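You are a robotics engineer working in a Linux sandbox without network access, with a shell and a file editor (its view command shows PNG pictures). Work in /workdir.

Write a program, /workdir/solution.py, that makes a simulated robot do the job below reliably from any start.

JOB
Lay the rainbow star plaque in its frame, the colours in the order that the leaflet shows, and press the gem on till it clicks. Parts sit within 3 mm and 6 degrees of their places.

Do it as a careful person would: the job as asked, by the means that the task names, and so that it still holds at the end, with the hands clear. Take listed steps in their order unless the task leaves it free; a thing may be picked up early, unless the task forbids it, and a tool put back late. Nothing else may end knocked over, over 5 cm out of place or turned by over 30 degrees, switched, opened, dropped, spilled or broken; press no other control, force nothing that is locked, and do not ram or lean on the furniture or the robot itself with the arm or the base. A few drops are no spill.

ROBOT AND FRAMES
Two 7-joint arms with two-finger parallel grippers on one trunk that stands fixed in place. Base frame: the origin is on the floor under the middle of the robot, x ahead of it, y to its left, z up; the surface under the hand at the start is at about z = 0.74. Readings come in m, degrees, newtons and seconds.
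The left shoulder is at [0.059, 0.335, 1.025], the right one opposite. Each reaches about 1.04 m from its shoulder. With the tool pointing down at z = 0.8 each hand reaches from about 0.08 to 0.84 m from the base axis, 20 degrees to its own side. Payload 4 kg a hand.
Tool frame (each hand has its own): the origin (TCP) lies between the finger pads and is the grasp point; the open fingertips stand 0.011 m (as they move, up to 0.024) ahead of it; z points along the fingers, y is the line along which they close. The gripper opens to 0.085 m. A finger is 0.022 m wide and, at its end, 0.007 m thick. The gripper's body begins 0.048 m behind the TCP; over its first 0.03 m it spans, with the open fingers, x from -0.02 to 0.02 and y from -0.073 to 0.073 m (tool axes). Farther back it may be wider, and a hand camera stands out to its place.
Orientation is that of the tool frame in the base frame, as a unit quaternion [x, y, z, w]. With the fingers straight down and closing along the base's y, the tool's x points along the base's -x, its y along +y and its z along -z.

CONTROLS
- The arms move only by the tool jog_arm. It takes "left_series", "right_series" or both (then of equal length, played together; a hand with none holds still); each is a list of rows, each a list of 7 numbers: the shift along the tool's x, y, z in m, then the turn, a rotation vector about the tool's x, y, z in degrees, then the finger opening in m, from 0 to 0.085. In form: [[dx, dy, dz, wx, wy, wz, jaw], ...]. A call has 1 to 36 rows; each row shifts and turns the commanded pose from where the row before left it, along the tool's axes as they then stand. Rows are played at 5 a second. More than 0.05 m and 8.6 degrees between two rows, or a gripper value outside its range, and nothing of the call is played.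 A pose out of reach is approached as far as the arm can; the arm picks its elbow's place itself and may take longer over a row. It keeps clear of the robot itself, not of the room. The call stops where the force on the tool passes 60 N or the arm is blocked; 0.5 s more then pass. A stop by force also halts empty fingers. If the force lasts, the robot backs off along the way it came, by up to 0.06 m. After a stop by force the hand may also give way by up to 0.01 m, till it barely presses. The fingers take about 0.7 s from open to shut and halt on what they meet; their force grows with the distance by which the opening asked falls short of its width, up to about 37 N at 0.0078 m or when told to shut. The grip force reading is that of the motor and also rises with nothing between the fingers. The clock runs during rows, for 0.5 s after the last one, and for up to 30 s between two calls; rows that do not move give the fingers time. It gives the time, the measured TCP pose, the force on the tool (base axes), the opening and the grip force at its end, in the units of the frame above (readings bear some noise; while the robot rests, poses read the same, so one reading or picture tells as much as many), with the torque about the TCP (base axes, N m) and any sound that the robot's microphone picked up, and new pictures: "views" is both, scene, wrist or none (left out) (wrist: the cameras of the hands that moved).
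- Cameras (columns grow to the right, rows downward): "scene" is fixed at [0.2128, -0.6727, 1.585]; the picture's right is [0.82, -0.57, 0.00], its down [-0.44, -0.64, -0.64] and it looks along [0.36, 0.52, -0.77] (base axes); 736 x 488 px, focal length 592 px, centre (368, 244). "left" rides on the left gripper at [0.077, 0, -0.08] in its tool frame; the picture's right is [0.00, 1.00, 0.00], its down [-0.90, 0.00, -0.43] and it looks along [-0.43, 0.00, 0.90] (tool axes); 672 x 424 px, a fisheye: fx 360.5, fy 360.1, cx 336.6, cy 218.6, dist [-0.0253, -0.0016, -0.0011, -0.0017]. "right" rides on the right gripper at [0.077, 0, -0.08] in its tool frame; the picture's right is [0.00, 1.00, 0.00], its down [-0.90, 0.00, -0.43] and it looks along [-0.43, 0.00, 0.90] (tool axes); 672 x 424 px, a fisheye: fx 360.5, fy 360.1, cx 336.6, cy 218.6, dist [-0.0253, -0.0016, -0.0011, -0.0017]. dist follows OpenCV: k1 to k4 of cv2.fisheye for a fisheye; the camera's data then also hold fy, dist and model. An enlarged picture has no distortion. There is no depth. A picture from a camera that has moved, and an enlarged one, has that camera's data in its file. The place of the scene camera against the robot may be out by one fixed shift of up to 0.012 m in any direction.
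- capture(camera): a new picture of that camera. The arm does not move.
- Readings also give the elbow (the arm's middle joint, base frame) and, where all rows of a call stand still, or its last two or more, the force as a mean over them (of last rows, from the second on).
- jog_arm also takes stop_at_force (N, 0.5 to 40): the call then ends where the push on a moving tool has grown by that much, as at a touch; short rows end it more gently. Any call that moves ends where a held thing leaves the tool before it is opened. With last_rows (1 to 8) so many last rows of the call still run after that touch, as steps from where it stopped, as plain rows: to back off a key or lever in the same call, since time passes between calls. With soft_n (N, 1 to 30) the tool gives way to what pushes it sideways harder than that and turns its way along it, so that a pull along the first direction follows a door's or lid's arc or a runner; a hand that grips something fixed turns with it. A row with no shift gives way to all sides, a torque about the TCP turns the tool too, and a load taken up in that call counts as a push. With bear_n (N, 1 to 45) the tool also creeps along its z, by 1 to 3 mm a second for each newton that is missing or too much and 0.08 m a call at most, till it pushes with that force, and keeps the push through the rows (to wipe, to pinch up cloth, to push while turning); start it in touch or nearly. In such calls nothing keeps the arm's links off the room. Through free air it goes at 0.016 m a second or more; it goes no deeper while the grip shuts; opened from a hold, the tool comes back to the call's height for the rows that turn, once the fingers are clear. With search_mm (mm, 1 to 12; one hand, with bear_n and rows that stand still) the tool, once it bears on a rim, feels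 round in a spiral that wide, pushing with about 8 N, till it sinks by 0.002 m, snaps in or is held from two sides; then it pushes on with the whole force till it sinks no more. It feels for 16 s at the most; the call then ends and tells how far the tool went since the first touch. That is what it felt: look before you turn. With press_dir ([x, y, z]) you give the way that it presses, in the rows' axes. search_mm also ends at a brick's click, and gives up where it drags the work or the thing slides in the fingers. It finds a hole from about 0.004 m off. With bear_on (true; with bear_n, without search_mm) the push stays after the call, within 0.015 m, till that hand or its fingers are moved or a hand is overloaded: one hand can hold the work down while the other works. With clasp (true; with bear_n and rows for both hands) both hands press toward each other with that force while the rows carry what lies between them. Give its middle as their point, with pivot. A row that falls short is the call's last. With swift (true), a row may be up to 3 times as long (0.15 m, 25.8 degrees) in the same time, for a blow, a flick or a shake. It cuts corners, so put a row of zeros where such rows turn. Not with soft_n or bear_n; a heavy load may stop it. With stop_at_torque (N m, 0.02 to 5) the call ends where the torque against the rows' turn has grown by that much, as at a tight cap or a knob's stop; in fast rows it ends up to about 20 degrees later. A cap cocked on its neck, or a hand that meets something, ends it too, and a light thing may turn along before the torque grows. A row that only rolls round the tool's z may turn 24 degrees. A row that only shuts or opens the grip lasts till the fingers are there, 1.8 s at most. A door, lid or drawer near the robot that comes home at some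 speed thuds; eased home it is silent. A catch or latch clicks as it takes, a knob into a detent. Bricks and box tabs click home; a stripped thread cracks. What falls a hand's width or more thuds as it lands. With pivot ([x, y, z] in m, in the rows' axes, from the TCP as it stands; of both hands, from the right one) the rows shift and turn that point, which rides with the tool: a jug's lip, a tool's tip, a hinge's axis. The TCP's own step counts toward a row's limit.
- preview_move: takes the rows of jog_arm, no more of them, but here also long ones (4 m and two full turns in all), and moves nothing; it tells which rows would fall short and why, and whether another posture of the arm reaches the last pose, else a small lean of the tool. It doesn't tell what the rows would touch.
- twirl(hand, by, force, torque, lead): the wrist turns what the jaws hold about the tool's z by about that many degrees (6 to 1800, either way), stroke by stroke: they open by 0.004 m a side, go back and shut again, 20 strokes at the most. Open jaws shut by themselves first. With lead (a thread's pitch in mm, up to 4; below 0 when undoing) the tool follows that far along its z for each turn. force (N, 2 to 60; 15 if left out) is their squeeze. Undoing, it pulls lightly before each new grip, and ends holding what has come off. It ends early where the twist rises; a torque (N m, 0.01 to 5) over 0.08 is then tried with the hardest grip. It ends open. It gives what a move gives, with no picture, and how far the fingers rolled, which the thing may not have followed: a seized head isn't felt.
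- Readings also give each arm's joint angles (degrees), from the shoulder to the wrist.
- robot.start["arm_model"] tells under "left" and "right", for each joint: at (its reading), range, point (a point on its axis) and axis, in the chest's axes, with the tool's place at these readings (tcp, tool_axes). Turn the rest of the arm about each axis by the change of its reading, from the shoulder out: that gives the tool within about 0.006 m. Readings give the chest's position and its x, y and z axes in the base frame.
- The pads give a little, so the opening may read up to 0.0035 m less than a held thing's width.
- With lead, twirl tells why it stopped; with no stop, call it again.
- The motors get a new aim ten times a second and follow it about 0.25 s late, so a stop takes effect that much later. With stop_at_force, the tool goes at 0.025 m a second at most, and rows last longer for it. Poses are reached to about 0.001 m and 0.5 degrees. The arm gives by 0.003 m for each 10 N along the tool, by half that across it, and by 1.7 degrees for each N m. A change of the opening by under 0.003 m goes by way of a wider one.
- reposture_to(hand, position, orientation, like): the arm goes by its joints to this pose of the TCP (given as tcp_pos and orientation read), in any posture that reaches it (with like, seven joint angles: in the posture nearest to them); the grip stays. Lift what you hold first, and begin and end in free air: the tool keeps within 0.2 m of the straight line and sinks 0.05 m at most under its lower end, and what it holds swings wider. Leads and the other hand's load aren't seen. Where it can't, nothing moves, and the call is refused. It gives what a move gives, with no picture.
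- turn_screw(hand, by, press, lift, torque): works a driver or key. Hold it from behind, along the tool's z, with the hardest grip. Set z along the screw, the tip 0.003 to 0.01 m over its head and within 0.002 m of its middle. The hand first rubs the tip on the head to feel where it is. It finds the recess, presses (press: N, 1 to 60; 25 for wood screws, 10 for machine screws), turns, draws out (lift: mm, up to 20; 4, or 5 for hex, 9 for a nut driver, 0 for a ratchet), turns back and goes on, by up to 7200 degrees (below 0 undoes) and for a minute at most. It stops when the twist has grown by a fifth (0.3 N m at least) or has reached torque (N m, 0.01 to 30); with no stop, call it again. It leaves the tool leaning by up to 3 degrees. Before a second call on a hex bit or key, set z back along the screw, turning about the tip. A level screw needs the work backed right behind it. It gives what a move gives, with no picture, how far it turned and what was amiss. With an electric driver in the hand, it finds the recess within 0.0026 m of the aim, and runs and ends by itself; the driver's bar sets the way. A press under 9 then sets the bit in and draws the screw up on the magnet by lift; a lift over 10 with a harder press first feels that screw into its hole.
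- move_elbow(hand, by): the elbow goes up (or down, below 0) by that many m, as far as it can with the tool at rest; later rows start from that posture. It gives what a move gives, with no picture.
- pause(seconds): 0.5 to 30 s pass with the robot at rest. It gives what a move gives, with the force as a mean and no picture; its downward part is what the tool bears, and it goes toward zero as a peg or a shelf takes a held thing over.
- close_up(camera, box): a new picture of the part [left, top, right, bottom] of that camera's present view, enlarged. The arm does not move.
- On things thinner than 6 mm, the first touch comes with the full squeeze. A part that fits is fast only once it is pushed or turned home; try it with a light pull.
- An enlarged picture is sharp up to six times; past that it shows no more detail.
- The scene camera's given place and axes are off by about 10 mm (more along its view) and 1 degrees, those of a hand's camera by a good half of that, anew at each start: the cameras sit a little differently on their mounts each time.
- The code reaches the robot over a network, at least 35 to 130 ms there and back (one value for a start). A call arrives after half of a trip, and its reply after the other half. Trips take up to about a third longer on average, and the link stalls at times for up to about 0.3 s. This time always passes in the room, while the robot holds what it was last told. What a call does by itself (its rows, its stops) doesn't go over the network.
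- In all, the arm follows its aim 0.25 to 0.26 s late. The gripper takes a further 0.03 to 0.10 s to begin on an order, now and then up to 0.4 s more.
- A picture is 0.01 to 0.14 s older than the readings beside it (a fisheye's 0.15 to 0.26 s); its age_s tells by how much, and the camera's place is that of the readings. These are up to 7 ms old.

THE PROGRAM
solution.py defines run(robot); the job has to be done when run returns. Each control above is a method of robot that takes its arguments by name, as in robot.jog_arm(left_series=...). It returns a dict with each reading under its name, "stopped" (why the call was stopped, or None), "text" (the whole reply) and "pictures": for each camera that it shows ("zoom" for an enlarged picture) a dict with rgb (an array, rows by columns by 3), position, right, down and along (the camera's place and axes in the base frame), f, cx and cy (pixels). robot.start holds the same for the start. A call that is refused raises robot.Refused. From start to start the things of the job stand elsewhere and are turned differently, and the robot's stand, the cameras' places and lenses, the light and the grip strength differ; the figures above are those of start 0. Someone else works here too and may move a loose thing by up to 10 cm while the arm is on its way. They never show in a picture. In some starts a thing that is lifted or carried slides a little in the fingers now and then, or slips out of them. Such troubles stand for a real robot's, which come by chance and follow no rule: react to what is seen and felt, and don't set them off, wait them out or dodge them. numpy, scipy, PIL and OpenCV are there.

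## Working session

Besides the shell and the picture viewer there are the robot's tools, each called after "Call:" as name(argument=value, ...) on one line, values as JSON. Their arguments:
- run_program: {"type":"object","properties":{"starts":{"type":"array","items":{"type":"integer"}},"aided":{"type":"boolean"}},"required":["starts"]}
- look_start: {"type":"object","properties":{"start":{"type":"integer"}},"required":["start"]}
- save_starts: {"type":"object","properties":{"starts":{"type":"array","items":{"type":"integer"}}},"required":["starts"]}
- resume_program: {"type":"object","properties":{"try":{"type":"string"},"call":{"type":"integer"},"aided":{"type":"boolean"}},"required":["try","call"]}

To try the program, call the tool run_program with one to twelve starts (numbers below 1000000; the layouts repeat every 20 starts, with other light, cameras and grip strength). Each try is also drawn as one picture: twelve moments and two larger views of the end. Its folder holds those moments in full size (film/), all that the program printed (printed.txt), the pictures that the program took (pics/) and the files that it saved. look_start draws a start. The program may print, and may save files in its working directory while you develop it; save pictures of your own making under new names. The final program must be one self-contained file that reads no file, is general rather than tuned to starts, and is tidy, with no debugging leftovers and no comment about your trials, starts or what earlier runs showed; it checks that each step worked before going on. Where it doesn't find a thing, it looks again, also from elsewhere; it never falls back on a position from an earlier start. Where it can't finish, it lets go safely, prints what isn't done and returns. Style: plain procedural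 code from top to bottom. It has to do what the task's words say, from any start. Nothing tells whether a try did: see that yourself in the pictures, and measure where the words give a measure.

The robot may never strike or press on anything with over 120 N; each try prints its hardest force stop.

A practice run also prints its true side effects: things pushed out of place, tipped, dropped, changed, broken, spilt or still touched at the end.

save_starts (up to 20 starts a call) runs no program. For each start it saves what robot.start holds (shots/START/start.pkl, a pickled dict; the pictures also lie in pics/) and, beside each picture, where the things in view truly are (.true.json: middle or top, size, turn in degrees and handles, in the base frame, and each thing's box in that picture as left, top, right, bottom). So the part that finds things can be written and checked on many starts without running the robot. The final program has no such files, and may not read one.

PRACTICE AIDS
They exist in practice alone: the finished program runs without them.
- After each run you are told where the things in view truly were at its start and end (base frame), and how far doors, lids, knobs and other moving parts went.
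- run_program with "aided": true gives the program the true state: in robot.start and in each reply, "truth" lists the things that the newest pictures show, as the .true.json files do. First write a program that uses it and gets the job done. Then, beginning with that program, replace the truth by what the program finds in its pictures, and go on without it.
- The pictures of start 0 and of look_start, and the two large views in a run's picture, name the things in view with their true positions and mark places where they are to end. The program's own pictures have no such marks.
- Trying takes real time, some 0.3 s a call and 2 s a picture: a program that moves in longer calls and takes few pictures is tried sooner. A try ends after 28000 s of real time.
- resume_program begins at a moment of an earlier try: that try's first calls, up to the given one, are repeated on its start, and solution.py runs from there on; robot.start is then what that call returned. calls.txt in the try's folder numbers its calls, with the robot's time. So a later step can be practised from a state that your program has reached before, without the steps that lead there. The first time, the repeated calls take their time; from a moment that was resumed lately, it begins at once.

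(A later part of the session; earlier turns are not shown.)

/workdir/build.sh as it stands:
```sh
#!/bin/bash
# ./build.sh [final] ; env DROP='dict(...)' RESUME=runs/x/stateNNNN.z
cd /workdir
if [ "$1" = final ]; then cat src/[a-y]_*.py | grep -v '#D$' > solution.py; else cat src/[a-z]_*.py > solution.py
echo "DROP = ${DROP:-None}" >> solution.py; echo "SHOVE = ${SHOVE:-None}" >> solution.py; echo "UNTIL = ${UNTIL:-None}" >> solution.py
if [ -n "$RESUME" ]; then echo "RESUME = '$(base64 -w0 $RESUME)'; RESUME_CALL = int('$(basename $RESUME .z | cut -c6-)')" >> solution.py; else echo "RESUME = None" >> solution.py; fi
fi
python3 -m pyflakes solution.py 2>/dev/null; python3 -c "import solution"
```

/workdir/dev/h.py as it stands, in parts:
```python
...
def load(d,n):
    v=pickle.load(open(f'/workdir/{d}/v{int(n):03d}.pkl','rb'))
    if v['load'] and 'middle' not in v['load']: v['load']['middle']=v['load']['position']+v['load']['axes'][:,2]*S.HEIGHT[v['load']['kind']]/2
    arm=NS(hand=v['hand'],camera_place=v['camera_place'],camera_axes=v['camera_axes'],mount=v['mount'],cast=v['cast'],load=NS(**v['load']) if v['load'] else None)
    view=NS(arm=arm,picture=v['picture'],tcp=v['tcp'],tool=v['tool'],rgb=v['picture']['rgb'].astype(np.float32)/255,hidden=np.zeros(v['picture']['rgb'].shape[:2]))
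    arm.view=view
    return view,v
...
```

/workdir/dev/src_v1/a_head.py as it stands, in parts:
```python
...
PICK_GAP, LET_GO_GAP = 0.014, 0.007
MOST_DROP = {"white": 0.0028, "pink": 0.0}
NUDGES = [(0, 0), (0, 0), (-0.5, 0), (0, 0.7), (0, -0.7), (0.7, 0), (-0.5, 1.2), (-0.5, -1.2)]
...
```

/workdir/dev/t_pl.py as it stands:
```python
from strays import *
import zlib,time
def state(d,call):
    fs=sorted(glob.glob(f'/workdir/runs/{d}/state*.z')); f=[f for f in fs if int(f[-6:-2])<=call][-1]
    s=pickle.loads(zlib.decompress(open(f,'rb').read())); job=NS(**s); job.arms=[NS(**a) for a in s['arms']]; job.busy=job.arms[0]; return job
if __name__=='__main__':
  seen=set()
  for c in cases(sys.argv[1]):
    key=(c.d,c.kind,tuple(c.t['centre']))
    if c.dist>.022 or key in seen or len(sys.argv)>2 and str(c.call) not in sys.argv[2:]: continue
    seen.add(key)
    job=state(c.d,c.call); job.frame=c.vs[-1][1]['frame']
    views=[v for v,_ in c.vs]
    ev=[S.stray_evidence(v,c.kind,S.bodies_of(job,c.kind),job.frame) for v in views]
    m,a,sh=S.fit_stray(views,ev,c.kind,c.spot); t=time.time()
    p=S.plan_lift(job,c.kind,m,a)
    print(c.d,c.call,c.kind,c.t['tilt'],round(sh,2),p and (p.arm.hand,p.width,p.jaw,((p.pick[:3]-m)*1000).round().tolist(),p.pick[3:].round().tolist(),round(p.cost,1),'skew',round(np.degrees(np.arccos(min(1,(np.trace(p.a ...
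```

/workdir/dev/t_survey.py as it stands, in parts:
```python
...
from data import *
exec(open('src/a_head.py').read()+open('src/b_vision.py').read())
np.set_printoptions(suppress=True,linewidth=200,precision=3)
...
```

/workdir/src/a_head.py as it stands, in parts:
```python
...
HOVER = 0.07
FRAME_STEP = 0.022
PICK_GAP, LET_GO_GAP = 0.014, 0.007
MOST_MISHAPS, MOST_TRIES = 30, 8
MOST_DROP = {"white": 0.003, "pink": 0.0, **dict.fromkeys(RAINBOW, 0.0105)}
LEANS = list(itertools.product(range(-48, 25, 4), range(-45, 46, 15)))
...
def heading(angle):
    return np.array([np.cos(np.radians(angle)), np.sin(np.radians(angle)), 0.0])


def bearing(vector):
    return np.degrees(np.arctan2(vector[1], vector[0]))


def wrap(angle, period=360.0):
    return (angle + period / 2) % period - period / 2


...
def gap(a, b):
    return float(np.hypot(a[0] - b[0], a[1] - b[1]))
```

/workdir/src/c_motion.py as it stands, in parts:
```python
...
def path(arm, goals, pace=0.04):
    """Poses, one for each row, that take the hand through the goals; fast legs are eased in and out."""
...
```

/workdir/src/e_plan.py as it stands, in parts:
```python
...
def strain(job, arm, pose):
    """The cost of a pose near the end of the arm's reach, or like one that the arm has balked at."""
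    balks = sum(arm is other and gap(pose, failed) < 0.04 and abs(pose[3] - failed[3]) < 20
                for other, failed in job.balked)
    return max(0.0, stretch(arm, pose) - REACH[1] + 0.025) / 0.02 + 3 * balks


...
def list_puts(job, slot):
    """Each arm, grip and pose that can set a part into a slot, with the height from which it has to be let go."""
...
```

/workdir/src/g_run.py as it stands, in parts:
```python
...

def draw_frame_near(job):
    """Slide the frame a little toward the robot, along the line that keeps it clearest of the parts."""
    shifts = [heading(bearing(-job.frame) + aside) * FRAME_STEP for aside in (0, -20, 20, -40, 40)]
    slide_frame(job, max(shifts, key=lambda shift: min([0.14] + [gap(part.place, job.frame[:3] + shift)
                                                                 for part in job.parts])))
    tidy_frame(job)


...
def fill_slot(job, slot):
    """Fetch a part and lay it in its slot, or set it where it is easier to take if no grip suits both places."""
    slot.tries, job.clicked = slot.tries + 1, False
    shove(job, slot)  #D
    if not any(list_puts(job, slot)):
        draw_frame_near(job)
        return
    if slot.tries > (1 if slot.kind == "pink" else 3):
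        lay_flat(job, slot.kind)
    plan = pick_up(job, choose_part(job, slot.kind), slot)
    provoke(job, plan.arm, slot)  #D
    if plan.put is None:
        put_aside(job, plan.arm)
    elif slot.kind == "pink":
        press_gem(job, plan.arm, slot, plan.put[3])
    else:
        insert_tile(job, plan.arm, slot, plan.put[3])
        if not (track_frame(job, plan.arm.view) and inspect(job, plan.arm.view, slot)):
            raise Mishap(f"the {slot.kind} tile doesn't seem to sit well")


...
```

```bash
cd /workdir && python3 - <<'EOF'
p='src/a_head.py'; s=open(p).read()
s=s.replace('MOST_DROP = {"white": 0.003,','MOST_DROP = {"white": 0.0028,')
s=s.replace('FRAME_STEP = 0.022\n','FRAME_STEP, FRAME_NEAR = 0.022, 0.66\n')
open(p,'w').write(s)
p='src/g_run.py'; s=open(p).read()
old='''    if not any(list_puts(job, slot)):
'''
new='''    if too_far(job, slot):
'''
assert old in s; s=s.replace(old,new)
old='def draw_frame_near(job):'
new='''def too_far(job, slot):
    """Whether the frame stands so far out that a slot can't be reached with ease."""
    return gap(job.frame, (0, 0)) > FRAME_NEAR and not any(grip.cost + strain(job, arm, put) < 2
                                                           for arm, grip, put, _ in list_puts(job, slot))


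def draw_frame_near(job):'''
s=s.replace(old,new)
open(p,'w').write(s)
EOF
./build.sh; cat > dev/t_far.py <<'EOF'
import sys; sys.path.insert(0,'/workdir/dev'); sys.path.insert(0,'/workdir')
from t_pl import *
import json
job=state('023_start109',9999); job.scenery[:]=S.TABLE; job.parts=[]
fr={}
for f in glob.glob('/workdir/shots/*/pics/*scene*.true.json')+glob.glob('/workdir/shots/*/*scene*.true.json'):
    n=int(f.split('/')[3]); t=json.load(open(f)); t=t if isinstance(t,list) else t.get('things',t.get('truth'))
    for e in t:
        if 'plaque frame' in e['name']: fr[n%20]=np.r_[e['centre'][:2],S.TABLE,S.wrap(e['yaw']+90,60)]
for n,f in sorted(fr.items()):
    job.frame=f; out=[]
    for k in range(3):
        c=[min([g.cost+S.strain(job,a,p) for a,g,p,_ in S.list_puts(job,s)],default=9) for s in job.slots]
        out.append(np.round([max(c[:6]),max(c[6:12]),c[12]],2).tolist())
        if max(c)<2: break
        job.frame=job.frame+np.r_[S.heading(S.bearing(-job.frame))*.022,0]
    print(n,f.round(3),out,flush=True)
EOF
python3 dev/t_far.py; SHOVE='dict(at=0,n=3,by=[-0.005,-0.025])' UNTIL=1 ./build.sh
```

```text
0 [ 0.614 -0.08   0.74   0.   ] [[0.0, 0.0, 0.0]]
1 [ 0.674 -0.04   0.74  -7.   ] [[1.01, 0.29, 0.0]]
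2 [ 0.629 -0.036  0.74  -8.   ] [[0.28, 0.0, 0.0]]
3 [0.614 0.07  0.74  0.   ] [[0.0, 0.0, 0.0]]
4 [ 0.622 -0.106  0.74  -6.   ] [[0.0, 0.0, 0.0]]
5 [ 0.664 -0.08   0.74   0.   ] [[0.61, 0.0, 0.0]]
6 [ 0.614 -0.03   0.74   0.   ] [[0.14, 0.0, 0.0]]
7 [ 0.664 -0.13   0.74   0.   ] [[0.19, 0.0, 0.0]]
8 [ 0.694  0.097  0.74  -8.   ] [[1.0, 0.23, 0.0]]
9 [ 0.715  0.05   0.74  23.   ] [[9.0, 1.0, 0.38], [1.6, 0.54, 0.19]]
10 [ 0.661  0.016  0.74  -3.   ] [[0.54, 0.23, 0.0]]
11 [ 0.614 -0.03   0.74   0.   ] [[0.14, 0.0, 0.0]]
12 [ 0.688 -0.02   0.74  -6.   ] [[1.15, 0.59, 0.19]]
13 [ 0.608  0.017  0.74  10.   ] [[0.05, 0.0, 0.0]]
14 [ 0.68  -0.106  0.74  -1.   ] [[0.82, 0.19, 0.0]]
15 [0.602 0.09  0.74  6.   ] [[0.0, 0.0, 0.0]]
16 [ 0.606 -0.059  0.74   0.   ] [[0.0, 0.0, 0.0]]
17 [0.664 0.02  0.74  0.   ] [[0.54, 0.23, 0.0]]
18 [ 0.608  0.082  0.74  -5.   ] [[0.0, 0.0, 0.0]]
19 [0.649 0.068 0.74  3.   ] [[0.47, 0.0, 0.0]]
```

Call:
run_program(starts=[111], aided=true)

```text
start 111: the program crashed; ended at 186 s after 45 calls; force stops 0; side effects: none; picture: runs/025_start111/film.png
truly, at the start (base frame, m): plaque frame middle [0.614, -0.03, 0.759], turned -90.0 degrees; low diamond tile middle [0.773, 0.233, 0.746], turned 23.0 degrees; tall diamond tile middle [0.508, 0.145, 0.75], turned -167.0 degrees; low diamond tile middle [0.645, 0.125, 0.746], turned 97.0 degrees; tall diamond tile middle [0.466, -0.291, 0.75], turned 18.0 degrees; low diamond tile middle [0.609, 0.237, 0.746], turned 94.0 degrees; tall diamond tile middle [0.376, -0.067, 0.75], turned -139.0 degrees; low diamond tile middle [0.386, -0.196, 0.746], turned 59.0 degrees; tall diamond tile middle [0.793, -0.365, 0.75], turned 47.0 degrees; low diamond tile middle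 [0.48, -0.038, 0.746], turned 136.0 degrees; tall diamond tile middle [0.786, 0.311, 0.75], turned 2.0 degrees; low diamond tile middle [0.674, -0.312, 0.746], turned 55.0 degrees; tall diamond tile middle [0.531, -0.176, 0.75], turned -17.0 degrees; centre gem middle [0.414, 0.064, 0.748], turned 73.0 degrees; letter k block middle [0.584, -0.405, 0.753], turned -90.0 degrees; thumb nut middle [0.484, -0.465, 0.745], turned -90.0 degrees
truly, at the end (base frame, m): plaque frame middle [0.634, -0.079, 0.759], turned -91.0 degrees; low diamond tile middle [0.773, 0.233, 0.746], turned 23.0 degrees; tall diamond tile middle [0.508, 0.145, 0.75], turned -167.0 degrees; low diamond tile middle [0.645, 0.125, 0.746], turned 97.0 degrees; tall diamond tile middle [0.466, -0.291, 0.75], turned 18.0 degrees; low diamond tile middle [0.609, 0.237, 0.746], turned 94.0 degrees; tall diamond tile middle [0.376, -0.067, 0.75], turned -139.0 degrees; low diamond tile middle [0.386, -0.196, 0.746], turned 59.0 degrees; tall diamond tile middle [0.793, -0.365, 0.75], turned 47.0 degrees; low diamond tile middle [0.687, -0.049, 0.756], turned 119.0 degrees; tall diamond tile middle [0.786, 0.311, 0.75], turned 2.0 degrees; low diamond tile middle [0.674, -0.312, 0.746], turned 55.0 degrees; tall diamond tile middle [0.531, -0.176, 0.75], turned -17.0 degrees; centre gem middle [0.414, 0.064, 0.748], turned 73.0 degrees; leaflet middle [0.821, -0.055, 0.873], turned -91.0 degrees; faceted bead middle [0.509, 0.374, 0.76], turned -90.0 degrees
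A step has to be begun again: the fingers didn't close on the pin
Traceback (most recent call last):
  File "solution.py", line 1595, in run
    keep(job)  #D
    ~~~~^^^^^
  File "solution.py", line 1648, in keep
    if UNTIL and sum(s.actual is not None for s in job.slots) >= UNTIL: raise Exception("until")
                                                                        ^^^^^^^^^^^^^^^^^^^^^^^^
Exception: until
```

```bash
cd /workdir && sed -n '/pin/,$p' runs/025_start111/log.txt | sed 's/  */ /g' | cut -c1-190 | head -32;  grep -B6 -m1 "\] pin" runs/025_start111/log.txt | sed 's/  */ /g' | cut -c1-190
```

```text
[21 90] part pink [ 0.414 0.063 0.74 -2.306] [0.911 0.94 ]
[21 90] part white [ 0.609 0.236 0.74 94.402] [0.994 0.818]
[21 90] part red [ 0.509 0.144 0.74 13.169] [0.985 0.961]
[21 90] part orange [ 0.466 -0.292 0.74 17.651] [1. 0.922]
[21 90] part yellow [ 0.378 -0.068 0.74 41.215] [0.995 0.992]
[21 90] part purple [ 0.532 -0.175 0.74 162.893] [0.935 0.99 ]
[21 90] part white [ 0.387 -0.197 0.74 59.612] [0.985 1. ]
[21 90] travel left 1 0.002
[22 122] mv l [ 0.611 -0.029 0.856 -18.379 20. 0. ] [ 0.2 -0.1 0.4] [ 0. -0.2 0.2] w 0.0601 F [-1.3, -0.8, -0.7] j7 135.9 ez 1.3106 
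[23 123] mv l [ 0.611 -0.029 0.856 -18.379 20. 0. ] [ 0.2 -0.1 0.7] [ 0. -0.2 0.2] w 0.0601 F [-0.4, 0.6, -0.6] j7 135.9 ez 1.3106 VIEW15 
[23 123] frame [-0.012 0.184 0.097] 0.8
[24 126] mv l [ 0.611 -0.029 0.808 -18.366 20. 0. ] [ 1. -0.8 -0.2] [ 0. -0.2 0.1] w 0.02 F [-0.3, 0.6, 0.6] j7 133.0 ez 1.2926 
[25 130] mv l [ 0.611 -0.029 0.786 -18.366 20. 0. ] [-0.6 -0.5 -0.5] [ 0.1 -0.3 0.3] w 0.02 F [0.4, -0.3, 0.7] j7 131.2 ez 1.2804 {'stop_at_force': 3.0} 
[26 132] mv l [ 0.611 -0.029 0.786 -18.366 20. 0. ] [-0.7 -0.5 -0.6] [ 0. -0.2 0.1] w 0.0 F [0.0, 0.1, 0.5] j7 131.2 ez 1.2804 
[26 132] pin 0.0 [-0.741 -0.452 -0.636]
[26 132] MISHAP the fingers didn't close on the pin
[27 133] mv l [ 0.611 -0.029 0.786 -18.366 20. 0. ] [-0.7 -0.4 -0.6] [ 0. -0.2 0.1] w 0.0082 F [0.8, -0.4, 0.7] j7 131.2 ez 1.2804 
[28 135] mv l [ 0.611 -0.029 0.9 -18.366 20. 0. ] [1.4 0.6 0.4] [ 0. -0.2 0.1] w 0.0082 F [0.2, 0.2, 0.3] j7 139.0 ez 1.3261 VIEW16 
[28 135] travel left 1 0.002
[29 142] mv l [ 0.38 0.38 1.05 27.945 0. 0. ] [-0.2 0.4 -0.7] [ 0.1 -0.2 0.2] w 0.0082 F [0.1, -0.6, 0.7] j7 159.5 ez 1.447 
[30 142] straighten [-38.8, 4.2, -31.7, 102.1, 2.3, 74.1, 158.4] [-0.2 0.1 0.3]
[30 142] travel right 1 0.002
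[31 148] mv r [ 0.627 -0.027 0.882 8.71 -6. 0. ] [-1.1 -0.7 0.8] [-0.1 -0.3 0.1] w 0.0852 F [0.0, 0.4, -0.1] j7 149.5 ez 1.2194 VIEW17 
[31 148] frame [ 15.728 -50.066 -1.043] 0.97
[31 148] travel right 1 0.002
[32 152] mv r [ 0.643 -0.078 0.882 3.999 -6. 0. ] [ 0.3 -0.8 0.3] [-0. -0.1 0. ] w 0.0852 F [0.3, 0.0, 0.4] j7 149.0 ez 1.2275 VIEW18 
[32 152] frame [ 0.123 -0.076 0.063] 1.0
[32 152] tidy []
[32 152] plan white [ 0.482 -0.039 0.74 135.507] right 0.0341 [ 0.482 -0.039 0.768 -14.493 0. 0. ] [ 0.683 -0.05 0.778 -30.879 0. 0. ] 0.09
[32 152] travel right 1 0.002
[33 158] mv r [ 0.482 -0.039 0.838 -14.493 0. 0. ] [-0.6 0. -0.9] [-0.1 0. 0.2] w 0.048 F [-0.9, 0.3, -0.1] j7 109.3 ez 1.3274 VIEW19 
[33 158] seen white [ 0.48 -0.038 0.74 135.685] (np.float32(0.9489285), np.float64(0.9523809523809523))
[22 122] mv l [ 0.611 -0.029 0.856 -18.379 20. 0. ] [ 0.2 -0.1 0.4] [ 0. -0.2 0.2] w 0.0601 F [-1.3, -0.8, -0.7] j7 135.9 ez 1.3106 
[23 123] mv l [ 0.611 -0.029 0.856 -18.379 20. 0. ] [ 0.2 -0.1 0.7] [ 0. -0.2 0.2] w 0.0601 F [-0.4, 0.6, -0.6] j7 135.9 ez 1.3106 VIEW15 
[23 123] frame [-0.012 0.184 0.097] 0.8
[24 126] mv l [ 0.611 -0.029 0.808 -18.366 20. 0. ] [ 1. -0.8 -0.2] [ 0. -0.2 0.1] w 0.02 F [-0.3, 0.6, 0.6] j7 133.0 ez 1.2926 
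[25 130] mv l [ 0.611 -0.029 0.786 -18.366 20. 0. ] [-0.6 -0.5 -0.5] [ 0.1 -0.3 0.3] w 0.02 F [0.4, -0.3, 0.7] j7 131.2 ez 1.2804 {'stop_at_force': 3.0} 
[26 132] mv l [ 0.611 -0.029 0.786 -18.366 20. 0. ] [-0.7 -0.5 -0.6] [ 0. -0.2 0.1] w 0.0 F [0.0, 0.1, 0.5] j7 131.2 ez 1.2804 
[26 132] pin 0.0 [-0.741 -0.452 -0.636]
```

```bash
cd /workdir && SHOVE='dict(at=0,n=3,by=[-0.006,-0.019])' UNTIL=1 ./build.sh
```

```text
(no output)
```

Call:
run_program(starts=[107], aided=true)

```text
start 107: the program crashed; ended at 227 s after 64 calls; force stops 0; side effects: none; picture: runs/026_start107/film.png
truly, at the start (base frame, m): plaque frame middle [0.664, -0.13, 0.759], turned -90.0 degrees; low diamond tile middle [0.61, 0.025, 0.746], turned -93.0 degrees; tall diamond tile middle [0.36, -0.064, 0.75], turned -127.0 degrees; low diamond tile middle [0.742, 0.01, 0.746], turned -169.0 degrees; tall diamond tile middle [0.607, -0.351, 0.75], turned 80.0 degrees; low diamond tile middle [0.545, 0.128, 0.746], turned 145.0 degrees; tall diamond tile middle [0.706, 0.093, 0.75], turned -65.0 degrees; low diamond tile middle [0.456, -0.166, 0.746], turned -60.0 degrees; tall diamond tile middle [0.516, -0.403, 0.75], turned 164.0 degrees; low diamond tile middle [0.704, -0.296, 0.746], turned 161.0 degrees; tall diamond tile middle [0.804, 0.196, 0.75], turned 136.0 degrees; low diamond tile middle [0.783, -0.381, 0.746], turned 29.0 degrees; tall diamond tile middle [0.532, -0.251, 0.75], turned -96.0 degrees; centre gem middle [0.547, -0.114, 0.748], turned 109.0 degrees; faceted bead middle [0.559, 0.274, 0.76], turned -90.0 degrees; letter k block middle [0.634, -0.505, 0.753], turned -90.0 degrees
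truly, at the end (base frame, m): plaque frame middle [0.65, -0.187, 0.759], turned -92.0 degrees; low diamond tile middle [0.61, 0.025, 0.746], turned -93.0 degrees; tall diamond tile middle [0.36, -0.064, 0.75], turned -127.0 degrees; low diamond tile middle [0.742, 0.01, 0.746], turned -169.0 degrees; tall diamond tile middle [0.607, -0.351, 0.75], turned 80.0 degrees; low diamond tile middle [0.545, 0.128, 0.746], turned 145.0 degrees; tall diamond tile middle [0.706, 0.093, 0.75], turned -65.0 degrees; low diamond tile middle [0.456, -0.166, 0.746], turned -60.0 degrees; tall diamond tile middle [0.516, -0.403, 0.75], turned 164.0 degrees; low diamond tile middle [0.703, -0.159, 0.756], turned 118.0 degrees; tall diamond tile middle [0.804, 0.196, 0.75], turned 136.0 degrees; low diamond tile middle [0.783, -0.381, 0.746], turned 29.0 degrees; tall diamond tile middle [0.532, -0.251, 0.75], turned -96.0 degrees; centre gem middle [0.547, -0.114, 0.748], turned 109.0 degrees; leaflet middle [0.896, -0.107, 0.873], turned -89.0 degrees; round bead middle [0.559, 0.326, 0.76], turned -90.0 degrees
Traceback (most recent call last):
  File "solution.py", line 1595, in run
    keep(job)  #D
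    ~~~~^^^^^
  File "solution.py", line 1648, in keep
    if UNTIL and sum(s.actual is not None for s in job.slots) >= UNTIL: raise Exception("until")
                                                                        ^^^^^^^^^^^^^^^^^^^^^^^^
Exception: until
```

```bash
cd /workdir && ./build.sh && tail -5 solution.py
```

```text
            slide_frame(job, np.r_[SHOVE["by"], 0]); view_frame(job); note("shoved", job.frame)
DROP = None
SHOVE = None
UNTIL = None
RESUME = None
```

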